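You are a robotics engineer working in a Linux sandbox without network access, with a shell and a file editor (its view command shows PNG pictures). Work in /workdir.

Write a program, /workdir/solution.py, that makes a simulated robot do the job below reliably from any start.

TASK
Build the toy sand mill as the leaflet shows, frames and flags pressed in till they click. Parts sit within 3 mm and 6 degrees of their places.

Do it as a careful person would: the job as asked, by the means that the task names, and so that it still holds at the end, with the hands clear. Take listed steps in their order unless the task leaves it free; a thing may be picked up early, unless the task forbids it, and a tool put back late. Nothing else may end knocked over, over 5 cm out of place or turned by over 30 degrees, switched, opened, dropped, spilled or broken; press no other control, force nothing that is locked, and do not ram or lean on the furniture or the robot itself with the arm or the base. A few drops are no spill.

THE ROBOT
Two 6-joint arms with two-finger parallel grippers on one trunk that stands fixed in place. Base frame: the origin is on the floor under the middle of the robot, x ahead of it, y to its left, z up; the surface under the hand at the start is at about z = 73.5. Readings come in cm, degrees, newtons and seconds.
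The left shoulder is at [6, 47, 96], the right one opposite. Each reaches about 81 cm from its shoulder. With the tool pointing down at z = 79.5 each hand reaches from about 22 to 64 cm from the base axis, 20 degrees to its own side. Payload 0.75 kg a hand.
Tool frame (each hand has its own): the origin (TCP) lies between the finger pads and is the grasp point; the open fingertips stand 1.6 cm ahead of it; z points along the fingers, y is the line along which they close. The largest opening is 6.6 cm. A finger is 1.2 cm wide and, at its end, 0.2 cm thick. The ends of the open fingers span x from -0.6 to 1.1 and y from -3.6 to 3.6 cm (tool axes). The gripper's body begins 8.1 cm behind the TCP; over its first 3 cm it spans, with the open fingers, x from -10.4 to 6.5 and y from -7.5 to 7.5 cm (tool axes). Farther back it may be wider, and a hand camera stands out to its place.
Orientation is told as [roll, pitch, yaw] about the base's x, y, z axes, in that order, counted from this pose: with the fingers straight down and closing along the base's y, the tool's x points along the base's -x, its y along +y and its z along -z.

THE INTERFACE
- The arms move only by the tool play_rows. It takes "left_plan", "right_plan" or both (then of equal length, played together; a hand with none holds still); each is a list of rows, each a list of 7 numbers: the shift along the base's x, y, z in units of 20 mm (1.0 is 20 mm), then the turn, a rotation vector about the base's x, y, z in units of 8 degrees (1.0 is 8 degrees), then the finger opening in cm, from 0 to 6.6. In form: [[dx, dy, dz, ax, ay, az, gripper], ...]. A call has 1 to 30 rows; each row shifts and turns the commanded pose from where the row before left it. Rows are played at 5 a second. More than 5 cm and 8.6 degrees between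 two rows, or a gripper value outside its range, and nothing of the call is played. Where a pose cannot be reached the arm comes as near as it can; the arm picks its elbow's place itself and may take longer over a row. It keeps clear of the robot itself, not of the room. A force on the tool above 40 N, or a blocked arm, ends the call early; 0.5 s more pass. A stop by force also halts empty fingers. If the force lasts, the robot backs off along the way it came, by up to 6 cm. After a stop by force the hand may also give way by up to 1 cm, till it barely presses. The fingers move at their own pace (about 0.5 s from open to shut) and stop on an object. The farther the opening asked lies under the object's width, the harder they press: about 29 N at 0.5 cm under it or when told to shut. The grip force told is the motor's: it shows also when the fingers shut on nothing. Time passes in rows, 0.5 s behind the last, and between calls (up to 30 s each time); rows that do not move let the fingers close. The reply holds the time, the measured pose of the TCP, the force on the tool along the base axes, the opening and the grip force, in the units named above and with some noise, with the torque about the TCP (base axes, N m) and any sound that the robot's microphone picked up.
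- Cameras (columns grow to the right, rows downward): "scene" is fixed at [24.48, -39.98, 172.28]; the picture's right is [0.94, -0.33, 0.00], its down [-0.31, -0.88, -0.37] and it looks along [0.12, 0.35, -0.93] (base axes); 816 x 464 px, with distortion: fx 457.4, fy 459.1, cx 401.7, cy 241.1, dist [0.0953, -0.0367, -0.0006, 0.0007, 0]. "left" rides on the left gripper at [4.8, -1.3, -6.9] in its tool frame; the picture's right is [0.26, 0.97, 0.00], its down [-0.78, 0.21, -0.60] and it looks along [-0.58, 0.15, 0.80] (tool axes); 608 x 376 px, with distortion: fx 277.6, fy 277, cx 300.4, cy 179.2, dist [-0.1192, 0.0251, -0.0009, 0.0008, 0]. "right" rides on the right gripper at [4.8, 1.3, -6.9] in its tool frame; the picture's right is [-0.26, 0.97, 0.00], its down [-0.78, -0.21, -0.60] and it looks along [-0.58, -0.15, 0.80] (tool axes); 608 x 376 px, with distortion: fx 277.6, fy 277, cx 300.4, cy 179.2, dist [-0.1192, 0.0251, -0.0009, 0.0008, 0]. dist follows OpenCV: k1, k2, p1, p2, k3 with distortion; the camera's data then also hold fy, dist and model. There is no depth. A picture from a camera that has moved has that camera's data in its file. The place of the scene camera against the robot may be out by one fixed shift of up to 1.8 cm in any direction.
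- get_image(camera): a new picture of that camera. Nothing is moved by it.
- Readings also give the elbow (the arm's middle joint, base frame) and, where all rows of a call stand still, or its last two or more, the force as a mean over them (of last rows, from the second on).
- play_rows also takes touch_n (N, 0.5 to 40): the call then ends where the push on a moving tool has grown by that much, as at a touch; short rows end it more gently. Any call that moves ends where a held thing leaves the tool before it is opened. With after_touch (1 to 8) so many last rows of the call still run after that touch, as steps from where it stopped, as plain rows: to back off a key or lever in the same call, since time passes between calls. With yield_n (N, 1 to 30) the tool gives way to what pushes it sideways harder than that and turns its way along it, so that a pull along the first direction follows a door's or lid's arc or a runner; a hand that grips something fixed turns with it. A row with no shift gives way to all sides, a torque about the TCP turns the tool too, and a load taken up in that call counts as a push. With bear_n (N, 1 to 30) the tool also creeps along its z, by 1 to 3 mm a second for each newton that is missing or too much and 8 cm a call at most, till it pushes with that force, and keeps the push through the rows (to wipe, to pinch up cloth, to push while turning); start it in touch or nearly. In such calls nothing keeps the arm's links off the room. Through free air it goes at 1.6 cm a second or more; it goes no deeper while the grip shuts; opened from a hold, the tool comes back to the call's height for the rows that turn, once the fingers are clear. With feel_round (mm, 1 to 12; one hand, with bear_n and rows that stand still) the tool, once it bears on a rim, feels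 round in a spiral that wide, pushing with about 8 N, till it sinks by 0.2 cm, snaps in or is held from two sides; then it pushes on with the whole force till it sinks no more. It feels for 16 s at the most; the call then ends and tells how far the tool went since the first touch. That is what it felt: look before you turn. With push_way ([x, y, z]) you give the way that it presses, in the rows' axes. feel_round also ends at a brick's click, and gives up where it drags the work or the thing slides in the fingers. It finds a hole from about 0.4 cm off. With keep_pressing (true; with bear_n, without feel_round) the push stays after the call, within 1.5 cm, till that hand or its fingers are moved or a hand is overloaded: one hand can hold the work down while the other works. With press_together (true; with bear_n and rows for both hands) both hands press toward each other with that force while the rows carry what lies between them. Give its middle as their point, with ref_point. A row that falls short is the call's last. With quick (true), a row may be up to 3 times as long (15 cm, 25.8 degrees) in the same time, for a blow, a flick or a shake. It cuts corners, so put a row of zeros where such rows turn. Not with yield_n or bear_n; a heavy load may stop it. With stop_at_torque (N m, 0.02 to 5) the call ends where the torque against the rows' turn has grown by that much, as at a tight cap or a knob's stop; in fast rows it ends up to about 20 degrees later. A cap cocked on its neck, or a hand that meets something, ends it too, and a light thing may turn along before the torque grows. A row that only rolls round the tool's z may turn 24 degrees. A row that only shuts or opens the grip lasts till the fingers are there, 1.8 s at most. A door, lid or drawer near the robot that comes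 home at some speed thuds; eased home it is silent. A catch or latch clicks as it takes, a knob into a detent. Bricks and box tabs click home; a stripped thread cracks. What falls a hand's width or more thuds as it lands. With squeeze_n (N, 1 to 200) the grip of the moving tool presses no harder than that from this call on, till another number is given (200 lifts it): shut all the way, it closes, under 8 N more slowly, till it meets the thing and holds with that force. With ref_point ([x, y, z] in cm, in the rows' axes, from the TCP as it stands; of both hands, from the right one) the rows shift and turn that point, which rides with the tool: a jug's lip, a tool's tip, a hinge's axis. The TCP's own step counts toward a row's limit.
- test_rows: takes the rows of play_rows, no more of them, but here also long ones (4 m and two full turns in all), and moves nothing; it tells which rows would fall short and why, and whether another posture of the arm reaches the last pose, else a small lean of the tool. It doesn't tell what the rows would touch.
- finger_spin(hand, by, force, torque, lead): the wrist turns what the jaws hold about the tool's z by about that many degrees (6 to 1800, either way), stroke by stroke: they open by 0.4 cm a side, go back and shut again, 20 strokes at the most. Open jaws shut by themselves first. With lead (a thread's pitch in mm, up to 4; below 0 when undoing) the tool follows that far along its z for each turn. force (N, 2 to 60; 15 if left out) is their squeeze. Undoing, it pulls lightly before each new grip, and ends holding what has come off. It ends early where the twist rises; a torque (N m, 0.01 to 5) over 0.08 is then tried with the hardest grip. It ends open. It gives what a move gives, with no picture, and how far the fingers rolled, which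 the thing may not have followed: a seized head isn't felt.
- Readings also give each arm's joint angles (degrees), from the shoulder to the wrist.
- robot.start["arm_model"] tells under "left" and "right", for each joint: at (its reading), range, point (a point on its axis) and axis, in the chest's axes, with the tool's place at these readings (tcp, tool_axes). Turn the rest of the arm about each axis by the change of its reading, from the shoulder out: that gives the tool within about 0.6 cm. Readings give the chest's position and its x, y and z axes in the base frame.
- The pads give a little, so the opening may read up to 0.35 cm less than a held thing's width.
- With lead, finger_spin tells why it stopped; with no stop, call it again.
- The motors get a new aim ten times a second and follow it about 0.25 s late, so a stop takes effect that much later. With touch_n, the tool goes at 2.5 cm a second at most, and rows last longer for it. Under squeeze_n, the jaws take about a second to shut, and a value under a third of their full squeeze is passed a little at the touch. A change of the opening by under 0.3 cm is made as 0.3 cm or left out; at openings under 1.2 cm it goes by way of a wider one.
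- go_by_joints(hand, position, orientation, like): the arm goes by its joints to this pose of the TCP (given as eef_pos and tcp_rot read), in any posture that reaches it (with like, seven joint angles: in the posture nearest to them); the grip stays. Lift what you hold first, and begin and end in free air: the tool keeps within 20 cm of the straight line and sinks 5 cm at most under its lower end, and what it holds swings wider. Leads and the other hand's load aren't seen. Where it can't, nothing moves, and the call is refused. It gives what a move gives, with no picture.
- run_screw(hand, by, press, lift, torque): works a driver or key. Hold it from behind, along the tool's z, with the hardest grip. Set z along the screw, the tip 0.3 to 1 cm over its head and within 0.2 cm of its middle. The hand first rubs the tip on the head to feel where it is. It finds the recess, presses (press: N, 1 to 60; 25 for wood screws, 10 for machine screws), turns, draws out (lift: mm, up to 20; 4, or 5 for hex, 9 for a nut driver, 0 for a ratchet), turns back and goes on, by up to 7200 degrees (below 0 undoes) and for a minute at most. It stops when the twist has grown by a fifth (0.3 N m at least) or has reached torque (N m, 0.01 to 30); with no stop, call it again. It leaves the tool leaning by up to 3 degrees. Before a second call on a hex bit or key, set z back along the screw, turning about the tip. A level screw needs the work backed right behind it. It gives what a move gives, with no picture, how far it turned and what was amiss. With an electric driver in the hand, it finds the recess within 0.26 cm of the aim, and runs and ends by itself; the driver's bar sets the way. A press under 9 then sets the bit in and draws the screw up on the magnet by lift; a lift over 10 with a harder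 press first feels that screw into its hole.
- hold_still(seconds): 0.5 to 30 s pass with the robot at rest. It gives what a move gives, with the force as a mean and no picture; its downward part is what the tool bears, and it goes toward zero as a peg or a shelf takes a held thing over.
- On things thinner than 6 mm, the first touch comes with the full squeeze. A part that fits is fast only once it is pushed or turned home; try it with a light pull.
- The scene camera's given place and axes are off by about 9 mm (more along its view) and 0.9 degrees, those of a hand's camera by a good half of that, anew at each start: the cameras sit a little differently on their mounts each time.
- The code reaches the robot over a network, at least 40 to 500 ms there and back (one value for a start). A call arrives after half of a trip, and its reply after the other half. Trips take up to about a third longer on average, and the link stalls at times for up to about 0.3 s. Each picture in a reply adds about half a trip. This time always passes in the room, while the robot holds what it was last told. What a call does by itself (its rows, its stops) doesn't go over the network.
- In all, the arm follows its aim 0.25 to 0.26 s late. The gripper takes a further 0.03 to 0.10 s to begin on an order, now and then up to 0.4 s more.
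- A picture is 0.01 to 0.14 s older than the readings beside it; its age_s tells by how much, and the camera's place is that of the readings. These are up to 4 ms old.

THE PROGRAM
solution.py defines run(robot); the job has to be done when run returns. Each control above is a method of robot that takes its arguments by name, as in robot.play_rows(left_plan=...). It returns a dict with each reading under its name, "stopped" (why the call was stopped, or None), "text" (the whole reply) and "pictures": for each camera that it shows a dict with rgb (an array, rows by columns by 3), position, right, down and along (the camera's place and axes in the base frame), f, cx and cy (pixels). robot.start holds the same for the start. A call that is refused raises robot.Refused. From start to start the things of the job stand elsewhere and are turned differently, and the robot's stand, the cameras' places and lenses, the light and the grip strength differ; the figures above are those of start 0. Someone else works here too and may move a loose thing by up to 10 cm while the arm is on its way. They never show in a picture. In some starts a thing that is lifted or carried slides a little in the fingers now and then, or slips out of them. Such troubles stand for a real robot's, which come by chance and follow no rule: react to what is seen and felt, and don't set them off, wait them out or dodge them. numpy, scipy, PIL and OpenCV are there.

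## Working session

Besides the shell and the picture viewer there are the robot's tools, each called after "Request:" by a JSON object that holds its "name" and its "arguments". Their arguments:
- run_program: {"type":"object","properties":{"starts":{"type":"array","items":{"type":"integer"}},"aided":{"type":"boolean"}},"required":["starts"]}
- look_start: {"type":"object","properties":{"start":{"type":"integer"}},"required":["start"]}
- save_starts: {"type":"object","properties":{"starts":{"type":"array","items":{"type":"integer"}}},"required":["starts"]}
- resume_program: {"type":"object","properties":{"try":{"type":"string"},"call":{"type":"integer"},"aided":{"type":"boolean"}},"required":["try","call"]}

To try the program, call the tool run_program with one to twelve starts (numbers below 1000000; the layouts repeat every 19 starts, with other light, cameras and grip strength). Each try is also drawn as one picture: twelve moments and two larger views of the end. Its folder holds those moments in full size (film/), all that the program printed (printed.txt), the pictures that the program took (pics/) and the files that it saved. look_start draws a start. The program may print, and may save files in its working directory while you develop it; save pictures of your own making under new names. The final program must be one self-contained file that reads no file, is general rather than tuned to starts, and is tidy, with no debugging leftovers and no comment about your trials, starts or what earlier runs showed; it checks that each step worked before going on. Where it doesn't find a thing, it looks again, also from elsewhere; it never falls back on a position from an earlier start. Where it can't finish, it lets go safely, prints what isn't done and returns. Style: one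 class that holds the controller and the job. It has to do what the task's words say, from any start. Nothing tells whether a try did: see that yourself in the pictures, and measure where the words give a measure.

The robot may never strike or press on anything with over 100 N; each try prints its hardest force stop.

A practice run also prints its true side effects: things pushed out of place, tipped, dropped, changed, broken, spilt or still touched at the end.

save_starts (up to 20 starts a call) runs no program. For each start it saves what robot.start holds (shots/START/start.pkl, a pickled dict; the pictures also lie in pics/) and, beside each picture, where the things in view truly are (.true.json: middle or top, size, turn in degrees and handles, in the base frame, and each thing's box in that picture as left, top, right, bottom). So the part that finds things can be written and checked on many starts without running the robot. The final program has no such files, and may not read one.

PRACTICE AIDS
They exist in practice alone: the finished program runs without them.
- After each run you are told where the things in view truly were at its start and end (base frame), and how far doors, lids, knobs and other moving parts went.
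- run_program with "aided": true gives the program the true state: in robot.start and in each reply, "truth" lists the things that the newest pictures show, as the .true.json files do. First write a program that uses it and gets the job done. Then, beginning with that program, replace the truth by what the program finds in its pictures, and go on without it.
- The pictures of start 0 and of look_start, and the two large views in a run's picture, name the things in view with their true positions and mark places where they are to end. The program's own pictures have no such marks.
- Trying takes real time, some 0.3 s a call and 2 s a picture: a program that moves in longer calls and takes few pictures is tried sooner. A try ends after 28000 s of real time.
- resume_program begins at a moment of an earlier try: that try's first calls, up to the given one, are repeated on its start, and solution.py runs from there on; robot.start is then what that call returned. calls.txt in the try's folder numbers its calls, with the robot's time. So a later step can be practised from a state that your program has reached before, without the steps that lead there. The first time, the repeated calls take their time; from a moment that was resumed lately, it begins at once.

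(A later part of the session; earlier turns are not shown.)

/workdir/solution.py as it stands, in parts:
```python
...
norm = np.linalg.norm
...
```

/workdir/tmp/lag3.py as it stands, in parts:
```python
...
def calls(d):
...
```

```bash
cd /workdir; ls runs/042_start253; cat > tmp/chk.py <<'EOF'
import numpy as np
# basin x y yaw; cup, yellow, green, purple, white, funnel, sieve; four frames; two flags
D={250:"35.2 .3 -49 35.2 .3 35.3 .3 35.3 .4 35.2 .4 35.3 .3 35.3 .3 35.3 .3 37.9 -2.8 32.5 3.5 38 -2.8 32.5 3.6 33.2 2.8 38.7 -3.6",
251:"34.4 -5.1 -46 34.5 -5.2 34.5 -5.2 34.4 -5.2 34.4 -5 34.4 -5.2 34.5 -5.2 34.4 -5.2 37.3 -8.2 31.5 -2.1 37.3 -8.2 31.5 -2.1 32.2 -2.9 38 -8.9",
252:"34.4 -9.1 -45 34.5 -9.3 34.4 -9.1 34.4 -9 34.4 -8.9 34.4 -9 34.5 -9 34.5 -9 31.5 -6.1 37.4 -12.1 37.4 -12 31.5 -6 38 -12.7 32.2 -6.7",
253:"35.4 -3.3 -45 35.4 -3.2 35.4 -3.3 35.4 -3.2 35.4 -3.2 35.4 -3.2 35.5 -3.2 35.5 -3.2 38.3 -6.2 32.4 -.3 38.3 -6.2 32.4 -.2 39 -6.9 33.1 -.9",
254:"34.9 -9.6 -45 34.9 -9.5 34.9 -9.6 34.9 -9.5 34.8 -9.4 34.8 -9.5 34.8 -9.5 34.9 -9.4 37.8 -12.6 31.9 -6.6 37.8 -12.5 31.9 -6.6 32.5 -7.3 38.5 -13.2",
255:"36.6 -3.7 -44 36.5 -3.8 36.6 -3.7 36.6 -3.8 36.5 -3.7 36.6 -3.7 36.6 -3.8 36.6 -3.7 39.7 -6.7 33.6 -.8 39.6 -6.7 33.6 -.9 40.4 -7.3 34.3 -1.5",
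256:"35.3 -5.6 -44 35.4 -5.6 35.3 -5.5 35.3 -5.6 35.5 -5.6 35.4 -5.5 35.5 -5.5 35.4 -5.5 38.3 -8.5 32.3 -2.6 38.3 -8.5 32.3 -2.6 39.1 -9.2 33.1 -3.3",
257:"34.7 .6 -48 34.8 .5 34.8 .6 34.7 .6 34.8 .6 34.8 .6 34.8 .6 34.8 .7 37.6 -2.5 31.9 3.7 37.6 -2.5 31.9 3.7 38.3 -3.2 32.6 3",
258:"35.4 .9 -49 35.4 .9 35.4 .9 35.4 .9 35.4 1 35.5 .9 35.6 1 35.5 .9 38.1 -2.3 32.7 4.1 38.2 -2.2 32.7 4.1 33.4 3.4 38.9 -3",
259:"34.9 -4 -48 34.9 -4.1 34.9 -3.9 34.9 -4 35 -4.1 34.9 -4.1 34.8 -4.2 34.7 -4.2 37.7 -7.1 32.1 -.9 32.1 -.9 37.7 -7.2 38.4 -8 32.7 -1.8",
260:"35.2 .1 -51 35.3 0 35.2 0 35.2 .1 35.2 .1 35.2 .1 35.2 0 35.1 -.1 37.8 -3.2 32.6 3.4 37.8 -3.2 32.6 3.4 33.2 2.6 38.4 -4",
261:"35.5 -3.8 -47 35.6 -3.8 35.6 -3.9 35.5 -3.7 35.5 -3.7 35.5 -3.7 35.5 -3.7 35.6 -3.7 38.4 -6.9 32.7 -.7 38.4 -6.8 32.7 -.7 33.3 -1.3 39 -7.5"}
N='cup yellow green purple white funnel sieve fr fr fr fr flag flag'.split()
for s,t in D.items():
    v=np.array(t.split(),float); u=np.array([np.cos(np.radians(v[2])),np.sin(np.radians(v[2]))]); P=v[3:].reshape(-1,2)-v[:2]
    e=[10*min(np.linalg.norm(p-x*u) for x in {'fr':(4.2,-4.2),'flag':(5.15,-3.25)}.get(n,(0,))) for n,p in zip(N,P)]
    print(s,N[int(np.argmax(e))],'%.1f mm'%max(e),end='; ')
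EOF
python tmp/chk.py; echo; python - <<'EOF'
import glob,cv2,numpy as np
rows=[]
for s in (253,258):
    d=f'/workdir/runs/042_start{s}'; P=sorted(glob.glob(d+'/pics/*.png'))[3:]; C=open(d+'/calls.txt').read().split('\n')
    G=[i for i,l in enumerate(C) if 'get_image' in l]
    c=[i for i,l in enumerate(C[:-4]) if 'go_by' in l and i>30 and all('play' in C[i+k] for k in (1,2,3))]
    print(s,[(i+1,P[max(k for k,g in enumerate(G) if g<i)].split('/')[-1],P[min(k for k,g in enumerate(G) if g>i)].split('/')[-1]) for i in c if i<G[-1]])
EOF
cmp solution.py tmp/final_v14.py && echo unchanged; grep -n -i -E 'truth|pickle|open\(|debug|trial|earlier|start [0-9]' solution.py; head -22 solution.py
```

```text
calls.txt
film
film.png
pics
printed.txt
solution.py
250 fr 1.4 mm; 251 flag 1.5 mm; 252 cup 2.2 mm; 253 funnel 1.4 mm; 254 purple 2.2 mm; 255 cup 1.4 mm; 256 funnel 2.2 mm; 257 flag 1.6 mm; 258 funnel 2.2 mm; 259 sieve 2.8 mm; 260 sieve 2.2 mm; 261 yellow 1.4 mm; 
253 [(44, '052_right.png', '061_right.png')]
258 [(46, '054_left.png', '064_left.png')]
unchanged
1112:    trial, own = copy(view), OTHER[hand]
1113:    trial.unsure = cv2.dilate(finger_pixels(view, view.tools[own], view.widths[own]), np.ones((5, 5)))
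1114:    trial.screens, fingers = [], fingers_at(view.tools[hand], view.widths[hand], 5.5)
1115:    trial.pose = moved(view.pose, -shift_to_fit(trial, [fingers], middle_of(fingers), 1.2))
1116:    loosen(trial, 0.25, 0.1)
1117:    fit([trial], [fingers], (6, 4, 3, 2), 3.0)
1119:        shift, ray = (trial.pose - view.pose)[:3, 3], unit(middle_of(fingers) - view.pose[:3, 3])
"""Builds the toy sand mill with two arms, guided by the hand cameras.

Every part has a small mesh.  The meshes are fitted to the edges in the pictures, which tells
where a part lies against the fingers and where a held part hangs against the mill.
Lengths are in cm, angles in degrees, poses are 4 x 4 matrices.
"""
from contextlib import suppress
from copy import copy
from functools import lru_cache
from itertools import product
from types import SimpleNamespace

import cv2
import numpy as np
from scipy.optimize import least_squares, lsq_linear
from scipy.spatial import cKDTree
from scipy.spatial.distance import cdist
from scipy.spatial.transform import Rotation

# ------------------------------------------------------------------------------------- poses

X, Y, Z = np.eye(3)
```

View /workdir/runs/042_start259/film.png

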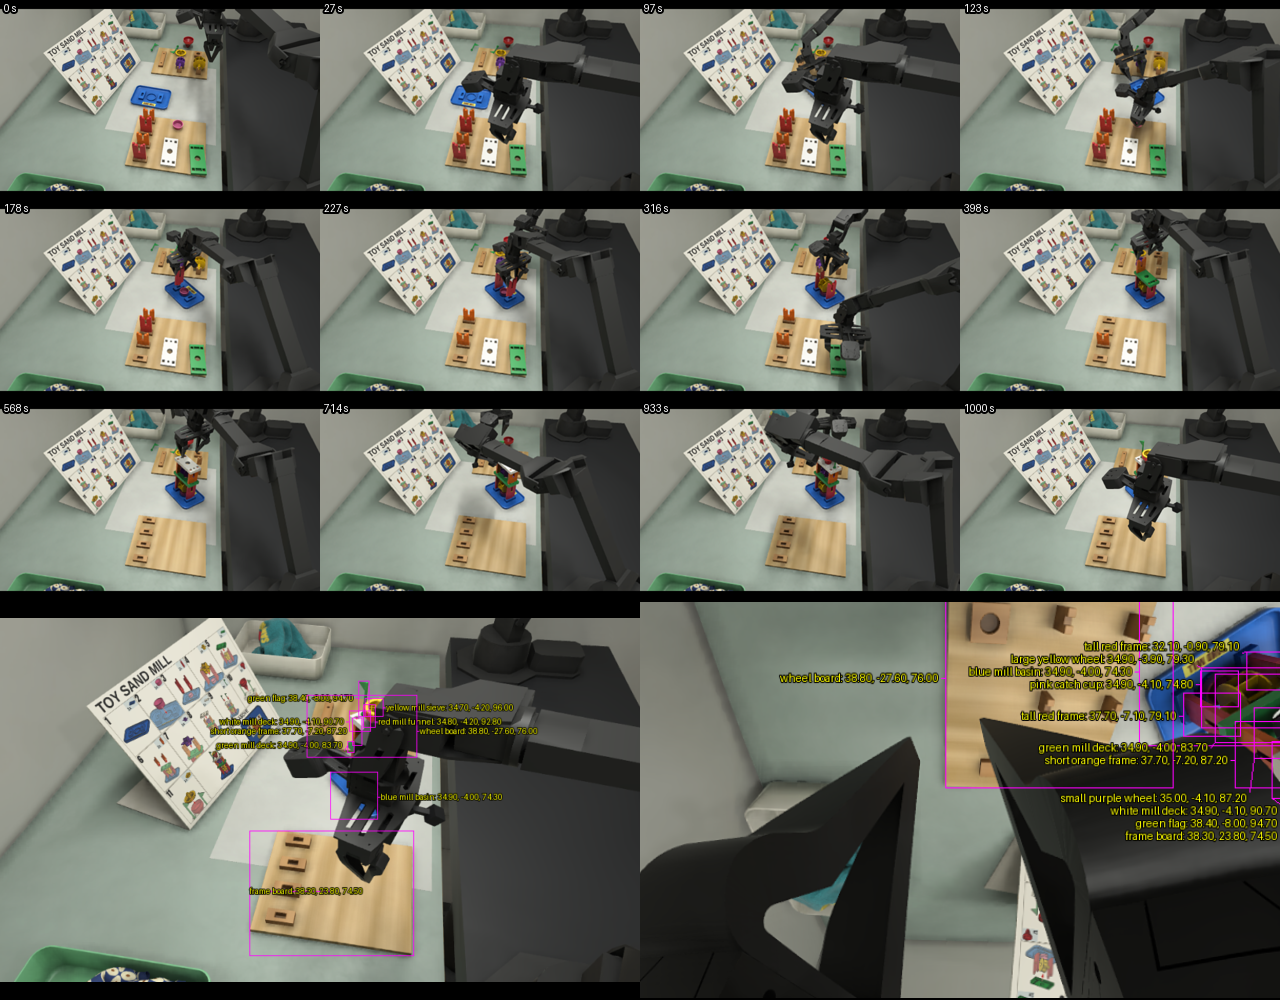

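Request:
{"name": "run_program", "arguments": {"starts": [262,263,264,265,266,267,268]}}

```text
start 262: the program ran to its end; ended at 906 s after 675 calls; force stops 0; side effects: none; picture: runs/043_start262/film.png
truly, at the start (base frame, cm): blue mill basin middle [44.9, -0.9, 74.3], turned 116.0 degrees; pink catch cup middle [38.5, 14.5, 75.3], turned -88.0 degrees; large yellow wheel middle [34.6, -22.7, 78.1], turned -90.0 degrees; green mill deck middle [39.3, 34.7, 75.0], turned -65.0 degrees; small purple wheel middle [44.1, -22.7, 77.4], turned -90.0 degrees; white mill deck middle [54.3, 39.9, 74.1], turned -5.0 degrees; red mill funnel middle [35.5, -34.5, 77.2], turned -90.0 degrees; yellow mill sieve middle [36.5, -44.0, 74.8], turned -40.0 degrees; tall red frame middle [53.0, 32.2, 79.6], turned -90.0 degrees; tall red frame middle [53.0, 20.6, 79.6], turned -90.0 degrees; short orange frame middle [53.0, 26.4, 78.5], turned -90.0 degrees; short orange frame middle [53.0, 14.8, 78.5], turned -90.0 degrees; green flag middle [62.9, -25.0, 73.9], turned 33.0 degrees; green flag middle [45.3, -35.2, 74.8], turned -112.0 degrees; wheel board middle [44.0, -27.5, 76.0], turned -90.0 degrees; frame board middle [44.0, 23.5, 74.5], turned -90.0 degrees
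truly, at the end (base frame, cm): blue mill basin middle [34.2, -4.1, 74.3], turned -46.0 degrees; pink catch cup middle [34.2, -4.0, 74.8], turned -118.0 degrees; large yellow wheel middle [34.1, -4.1, 79.3], turned -46.0 degrees; green mill deck middle [34.2, -4.0, 83.7], turned -46.0 degrees; small purple wheel middle [34.1, -4.0, 87.2], turned -46.0 degrees; white mill deck middle [34.2, -4.1, 90.7], turned -46.0 degrees; red mill funnel middle [34.3, -4.1, 92.8], turned -14.0 degrees; yellow mill sieve middle [34.3, -4.2, 96.0], turned 46.0 degrees; tall red frame middle [37.1, -7.1, 79.1], turned -46.0 degrees; tall red frame middle [31.2, -1.1, 79.1], turned -46.0 degrees; short orange frame middle [37.1, -7.1, 87.2], turned -46.0 degrees; short orange frame middle [31.3, -1.0, 87.2], turned -46.0 degrees; green flag middle [32.0, -1.8, 94.7], turned -46.0 degrees; green flag middle [37.9, -7.8, 94.7], turned -47.0 degrees; wheel board middle [44.0, -27.5, 76.0], turned -90.0 degrees; frame board middle [44.1, 23.5, 74.5], turned -90.0 degrees
Trying again: the right arm stopped short: stopped in row 12 (right hand): the held thing left the tool; the commanded pose is now the measured one.

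start 263: the program ran to its end; ended at 1106 s after 680 calls; force stops 0; side effects: none; picture: runs/043_start263/film.png
truly, at the start (base frame, cm): blue mill basin middle [47.0, -2.7, 74.3], turned 145.0 degrees; pink catch cup middle [37.4, 14.7, 75.3], turned 145.0 degrees; large yellow wheel middle [35.5, -22.6, 78.1], turned -89.0 degrees; green mill deck middle [34.0, 38.8, 74.8], turned -68.0 degrees; small purple wheel middle [45.0, -22.4, 77.4], turned -89.0 degrees; white mill deck middle [45.2, 32.4, 75.0], turned 105.0 degrees; red mill funnel middle [37.0, -38.7, 76.9], turned -173.0 degrees; yellow mill sieve middle [50.1, -44.0, 74.8], turned -100.0 degrees; tall red frame middle [52.9, 32.9, 79.6], turned -93.0 degrees; tall red frame middle [52.3, 21.3, 79.6], turned -93.0 degrees; short orange frame middle [52.6, 27.1, 78.5], turned -93.0 degrees; short orange frame middle [52.1, 15.5, 78.5], turned -93.0 degrees; green flag middle [62.1, -38.9, 73.9], turned 176.0 degrees; green flag middle [46.4, -31.5, 74.8], turned -117.0 degrees; wheel board middle [45.1, -27.2, 76.0], turned -89.0 degrees; frame board middle [43.5, 24.7, 74.5], turned -93.0 degrees
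truly, at the end (base frame, cm): blue mill basin middle [35.1, -3.7, 74.3], turned -47.0 degrees; pink catch cup middle [35.3, -3.8, 74.8], turned 97.0 degrees; large yellow wheel middle [35.1, -3.7, 79.3], turned -47.0 degrees; green mill deck middle [35.2, -3.6, 83.7], turned 133.0 degrees; small purple wheel middle [35.2, -3.6, 87.2], turned -48.0 degrees; white mill deck middle [35.1, -3.5, 90.7], turned 133.0 degrees; red mill funnel middle [35.1, -3.6, 92.8], turned 108.0 degrees; yellow mill sieve middle [35.2, -3.5, 96.0], turned 20.0 degrees; tall red frame middle [38.0, -6.8, 79.1], turned -47.0 degrees; tall red frame middle [32.3, -0.6, 79.1], turned -47.0 degrees; short orange frame middle [38.0, -6.7, 87.2], turned -47.0 degrees; short orange frame middle [32.3, -0.5, 87.2], turned -47.0 degrees; green flag middle [32.9, -1.2, 94.7], turned -47.0 degrees; green flag middle [38.7, -7.3, 94.7], turned -47.0 degrees; wheel board middle [45.0, -27.2, 76.0], turned -89.0 degrees; frame board middle [43.5, 24.7, 74.5], turned -93.0 degrees

start 264: the program ran to its end; ended at 1072 s after 760 calls; force stops 0; side effects: none; picture: runs/043_start264/film.png
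truly, at the start (base frame, cm): blue mill basin middle [53.3, 4.5, 74.3], turned 23.0 degrees; pink catch cup middle [34.0, 28.2, 75.3], turned 170.0 degrees; large yellow wheel middle [34.6, -17.7, 78.1], turned -90.0 degrees; green mill deck middle [33.3, 39.0, 75.0], turned -131.0 degrees; small purple wheel middle [44.1, -17.7, 77.4], turned -90.0 degrees; white mill deck middle [43.0, 33.0, 75.0], turned -90.0 degrees; red mill funnel middle [35.4, -33.2, 76.9], turned -139.0 degrees; yellow mill sieve middle [45.0, -29.5, 75.7], turned -90.0 degrees; tall red frame middle [53.0, 37.2, 79.6], turned -90.0 degrees; tall red frame middle [53.0, 25.6, 79.6], turned -90.0 degrees; short orange frame middle [53.0, 31.4, 78.5], turned -90.0 degrees; short orange frame middle [53.0, 19.8, 78.5], turned -90.0 degrees; green flag middle [61.8, -22.4, 73.9], turned -145.0 degrees; green flag middle [55.2, -35.2, 74.3], turned -55.0 degrees; frame board middle [44.0, 28.5, 74.5], turned -90.0 degrees; wheel board middle [44.0, -22.5, 76.0], turned -90.0 degrees
truly, at the end (base frame, cm): blue mill basin middle [35.3, 0.4, 74.3], turned -48.0 degrees; pink catch cup middle [35.3, 0.3, 74.8], turned 138.0 degrees; large yellow wheel middle [35.3, 0.4, 79.3], turned -47.0 degrees; green mill deck middle [35.3, 0.4, 83.7], turned 132.0 degrees; small purple wheel middle [35.3, 0.5, 87.2], turned -47.0 degrees; white mill deck middle [35.4, 0.4, 90.7], turned -48.0 degrees; red mill funnel middle [35.3, 0.3, 92.8], turned 126.0 degrees; yellow mill sieve middle [35.3, 0.2, 96.0], turned -61.0 degrees; tall red frame middle [38.1, -2.7, 79.1], turned -48.0 degrees; tall red frame middle [32.4, 3.5, 79.1], turned -48.0 degrees; short orange frame middle [38.1, -2.7, 87.2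], turned -47.0 degrees; short orange frame middle [32.5, 3.5, 87.2], turned -48.0 degrees; green flag middle [33.2, 2.8, 94.7], turned -48.0 degrees; green flag middle [38.9, -3.4, 94.7], turned -48.0 degrees; frame board middle [44.0, 28.5, 74.5], turned -90.0 degrees; wheel board middle [44.0, -22.5, 76.0], turned -90.0 degrees
Trying again: the flag sits in the fingers so that it cannot be put in.
Trying again: the flag was not caught by the fingers.
Trying again: the flag was not caught by the fingers.

start 265: the program ran to its end; ended at 909 s after 668 calls; force stops 0; side effects: none; picture: runs/043_start265/film.png
truly, at the start (base frame, cm): blue mill basin middle [49.3, 0.4, 74.3], turned -100.0 degrees; pink catch cup middle [34.6, 15.6, 75.3], turned 154.0 degrees; large yellow wheel middle [30.1, -22.6, 78.1], turned -89.0 degrees; green mill deck middle [27.4, 29.4, 75.0], turned -89.0 degrees; small purple wheel middle [39.6, -22.5, 77.4], turned -89.0 degrees; white mill deck middle [35.2, 39.8, 74.7], turned -86.0 degrees; red mill funnel middle [32.5, -43.7, 76.0], turned 177.0 degrees; yellow mill sieve middle [45.8, -40.6, 75.4], turned -48.0 degrees; tall red frame middle [46.3, 34.0, 79.6], turned -89.0 degrees; tall red frame middle [46.5, 22.4, 79.6], turned -89.0 degrees; short orange frame middle [46.4, 28.2, 78.5], turned -89.0 degrees; short orange frame middle [46.6, 16.6, 78.5], turned -89.0 degrees; green flag middle [56.5, -36.6, 73.9], turned -166.0 degrees; green flag middle [45.8, -32.4, 74.8], turned 172.0 degrees; wheel board middle [39.6, -27.3, 76.0], turned -89.0 degrees; frame board middle [37.5, 25.1, 74.5], turned -89.0 degrees
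truly, at the end (base frame, cm): blue mill basin middle [35.0, -4.2, 74.3], turned -45.0 degrees; pink catch cup middle [34.9, -4.3, 74.8], turned 95.0 degrees; large yellow wheel middle [35.0, -4.3, 79.3], turned -46.0 degrees; green mill deck middle [34.9, -4.3, 83.7], turned 135.0 degrees; small purple wheel middle [34.9, -4.2, 87.2], turned -45.0 degrees; white mill deck middle [34.9, -4.4, 90.7], turned 135.0 degrees; red mill funnel middle [34.9, -4.3, 92.8], turned -115.0 degrees; yellow mill sieve middle [35.0, -4.4, 96.0], turned -172.0 degrees; tall red frame middle [37.9, -7.2, 79.1], turned -45.0 degrees; tall red frame middle [32.0, -1.3, 79.1], turned -45.0 degrees; short orange frame middle [31.9, -1.3, 87.2], turned -45.0 degrees; short orange frame middle [37.9, -7.2, 87.2], turned -45.0 degrees; green flag middle [32.6, -2.1, 94.7], turned -46.0 degrees; green flag middle [38.6, -8.0, 94.7], turned -45.0 degrees; wheel board middle [39.6, -27.3, 76.0], turned -90.0 degrees; frame board middle [37.5, 25.1, 74.5], turned -89.0 degrees

start 266: the program ran to its end; ended at 862 s after 654 calls; force stops 0; side effects: none; picture: runs/043_start266/film.png
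truly, at the start (base frame, cm): blue mill basin middle [46.7, -7.2, 74.3], turned -16.0 degrees; pink catch cup middle [42.4, 12.7, 75.3], turned -171.0 degrees; large yellow wheel middle [34.6, -27.7, 78.1], turned -90.0 degrees; green mill deck middle [31.9, 24.0, 75.0], turned 103.0 degrees; small purple wheel middle [44.1, -27.7, 77.4], turned -90.0 degrees; white mill deck middle [44.1, 29.7, 75.0], turned -95.0 degrees; red mill funnel middle [35.5, -39.5, 77.2], turned -90.0 degrees; yellow mill sieve middle [48.2, -40.4, 75.7], turned 5.0 degrees; tall red frame middle [53.0, 27.2, 79.6], turned -90.0 degrees; tall red frame middle [53.0, 15.6, 79.6], turned -90.0 degrees; short orange frame middle [53.0, 21.4, 78.5], turned -90.0 degrees; short orange frame middle [53.0, 9.8, 78.5], turned -90.0 degrees; green flag middle [58.4, -36.1, 74.5], turned 7.0 degrees; green flag middle [42.8, -44.5, 74.4], turned 34.0 degrees; wheel board middle [44.0, -32.5, 76.0], turned -90.0 degrees; frame board middle [44.0, 18.5, 74.5], turned -90.0 degrees
truly, at the end (base frame, cm): blue mill basin middle [34.8, -4.8, 74.3], turned -46.0 degrees; pink catch cup middle [34.9, -4.8, 74.8], turned -139.0 degrees; large yellow wheel middle [34.8, -4.8, 79.3], turned -47.0 degrees; green mill deck middle [34.8, -4.7, 83.7], turned 134.0 degrees; small purple wheel middle [34.8, -4.7, 87.2], turned -46.0 degrees; white mill deck middle [34.7, -4.7, 90.7], turned -46.0 degrees; red mill funnel middle [34.8, -4.7, 92.8], turned -27.0 degrees; yellow mill sieve middle [34.8, -4.7, 96.0], turned 125.0 degrees; tall red frame middle [31.9, -1.8, 79.1], turned -46.0 degrees; tall red frame middle [37.7, -7.8, 79.1], turned -46.0 degrees; short orange frame middle [37.7, -7.7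, 87.2], turned -45.0 degrees; short orange frame middle [31.9, -1.7, 87.2], turned -45.0 degrees; green flag middle [32.5, -2.4, 94.7], turned -46.0 degrees; green flag middle [38.4, -8.4, 94.7], turned -45.0 degrees; wheel board middle [44.0, -32.5, 76.0], turned -90.0 degrees; frame board middle [44.0, 18.5, 74.5], turned -90.0 degrees

start 267: the program ran to its end; ended at 1086 s after 814 calls; force stops 0; side effects: none; picture: runs/043_start267/film.png
truly, at the start (base frame, cm): blue mill basin middle [49.7, -7.0, 74.3], turned -28.0 degrees; pink catch cup middle [45.9, 7.3, 75.3], turned 28.0 degrees; large yellow wheel middle [40.3, -26.7, 78.1], turned -93.0 degrees; green mill deck middle [38.9, 18.4, 75.0], turned 139.0 degrees; small purple wheel middle [49.8, -27.2, 77.4], turned -93.0 degrees; white mill deck middle [50.5, 26.0, 75.0], turned -99.0 degrees; red mill funnel middle [40.6, -38.5, 77.2], turned -93.0 degrees; yellow mill sieve middle [59.1, -43.1, 75.7], turned 49.0 degrees; tall red frame middle [58.0, 27.2, 79.6], turned -90.0 degrees; tall red frame middle [58.0, 15.6, 79.6], turned -90.0 degrees; short orange frame middle [58.0, 21.4, 78.5], turned -90.0 degrees; short orange frame middle [58.0, 9.8, 78.5], turned -90.0 degrees; green flag middle [64.2, -31.4, 74.8], turned -176.0 degrees; green flag middle [48.1, -50.0, 73.9], turned -139.0 degrees; frame board middle [49.0, 18.5, 74.5], turned -90.0 degrees; wheel board middle [49.5, -32.0, 76.0], turned -93.0 degrees
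truly, at the end (base frame, cm): blue mill basin middle [36.7, -4.4, 74.3], turned -47.0 degrees; pink catch cup middle [36.8, -4.4, 74.8], turned 32.0 degrees; large yellow wheel middle [36.6, -4.4, 79.3], turned -47.0 degrees; green mill deck middle [36.6, -4.4, 83.7], turned 134.0 degrees; small purple wheel middle [36.6, -4.3, 87.2], turned -46.0 degrees; white mill deck middle [36.5, -4.4, 90.7], turned -46.0 degrees; red mill funnel middle [36.5, -4.4, 92.8], turned -24.0 degrees; yellow mill sieve middle [36.4, -4.4, 96.0], turned -149.0 degrees; tall red frame middle [39.5, -7.5, 79.1], turned -47.0 degrees; tall red frame middle [33.8, -1.4, 79.1], turned -47.0 degrees; short orange frame middle [33.7, -1.4, 87.2], turned -46.0 degrees; short orange frame middle [39.5, -7.4, 87.2], turned -46.0 degrees; green flag middle [34.2, -2.1, 94.7], turned -47.0 degrees; green flag middle [40.1, -8.1, 94.7], turned -46.0 degrees; wheel board middle [49.5, -32.0, 76.0], turned -93.0 degrees; frame board middle [49.0, 18.5, 74.5], turned -90.0 degrees
Trying again: the flag was not caught by the fingers.
Trying again: the flag was not caught by the fingers.

start 268: the program ran to its end; ended at 918 s after 658 calls; force stops 0; side effects: none; picture: runs/043_start268/film.png
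truly, at the start (base frame, cm): blue mill basin middle [44.5, -6.4, 74.3], turned 162.0 degrees; pink catch cup middle [33.0, 9.0, 75.3], turned 155.0 degrees; large yellow wheel middle [33.0, -30.3, 78.1], turned -84.0 degrees; green mill deck middle [31.7, 23.7, 75.0], turned -93.0 degrees; small purple wheel middle [42.5, -29.4, 77.4], turned -84.0 degrees; white mill deck middle [40.7, 23.2, 75.0], turned -93.0 degrees; red mill funnel middle [53.6, -46.7, 76.0], turned -107.0 degrees; yellow mill sieve middle [41.0, -47.9, 75.3], turned -84.0 degrees; tall red frame middle [50.9, 26.8, 79.6], turned -93.0 degrees; tall red frame middle [50.2, 15.2, 79.6], turned -93.0 degrees; short orange frame middle [50.5, 21.0, 78.5], turned -93.0 degrees; short orange frame middle [49.9, 9.4, 78.5], turned -93.0 degrees; green flag middle [55.8, -22.4, 74.3], turned 36.0 degrees; green flag middle [49.8, -35.4, 74.8], turned -172.0 degrees; frame board middle [41.4, 18.7, 74.5], turned -93.0 degrees; wheel board middle [42.9, -34.2, 76.0], turned -84.0 degrees
truly, at the end (base frame, cm): blue mill basin middle [35.2, -4.9, 74.3], turned -46.0 degrees; pink catch cup middle [35.2, -4.9, 74.8], turned -163.0 degrees; large yellow wheel middle [35.1, -4.8, 79.3], turned 134.0 degrees; green mill deck middle [35.2, -4.8, 83.7], turned -46.0 degrees; small purple wheel middle [35.1, -4.7, 87.2], turned -46.0 degrees; white mill deck middle [35.2, -4.7, 90.7], turned -46.0 degrees; red mill funnel middle [35.1, -4.8, 92.8], turned 56.0 degrees; yellow mill sieve middle [35.1, -4.8, 96.0], turned -20.0 degrees; tall red frame middle [38.1, -7.9, 79.1], turned -46.0 degrees; tall red frame middle [32.3, -1.9, 79.1], turned -46.0 degrees; short orange frame middle [38.1, -7.8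, 87.2], turned -46.0 degrees; short orange frame middle [32.3, -1.8, 87.2], turned -46.0 degrees; green flag middle [32.9, -2.4, 94.7], turned -46.0 degrees; green flag middle [38.7, -8.5, 94.7], turned -47.0 degrees; wheel board middle [43.8, -34.1, 76.0], turned -83.0 degrees; frame board middle [41.4, 18.7, 74.5], turned -93.0 degrees
Trying again: the flag was not caught by the fingers.
```

```bash
cd /workdir && python - <<'EOF'
import cv2,numpy as np
F=['253/pics/052_right','253/pics/061_right','258/pics/054_left','258/pics/064_left']
cv2.imwrite('tmp/m.png',np.hstack([cv2.resize(cv2.imread(f'runs/042_start{f}.png'),None,fx=.5,fy=.5) for f in F]))
EOF
```

```text
(no output)
```

View /workdir/tmp/m.png

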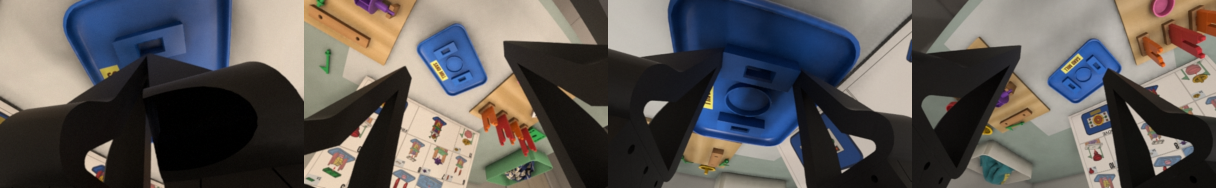

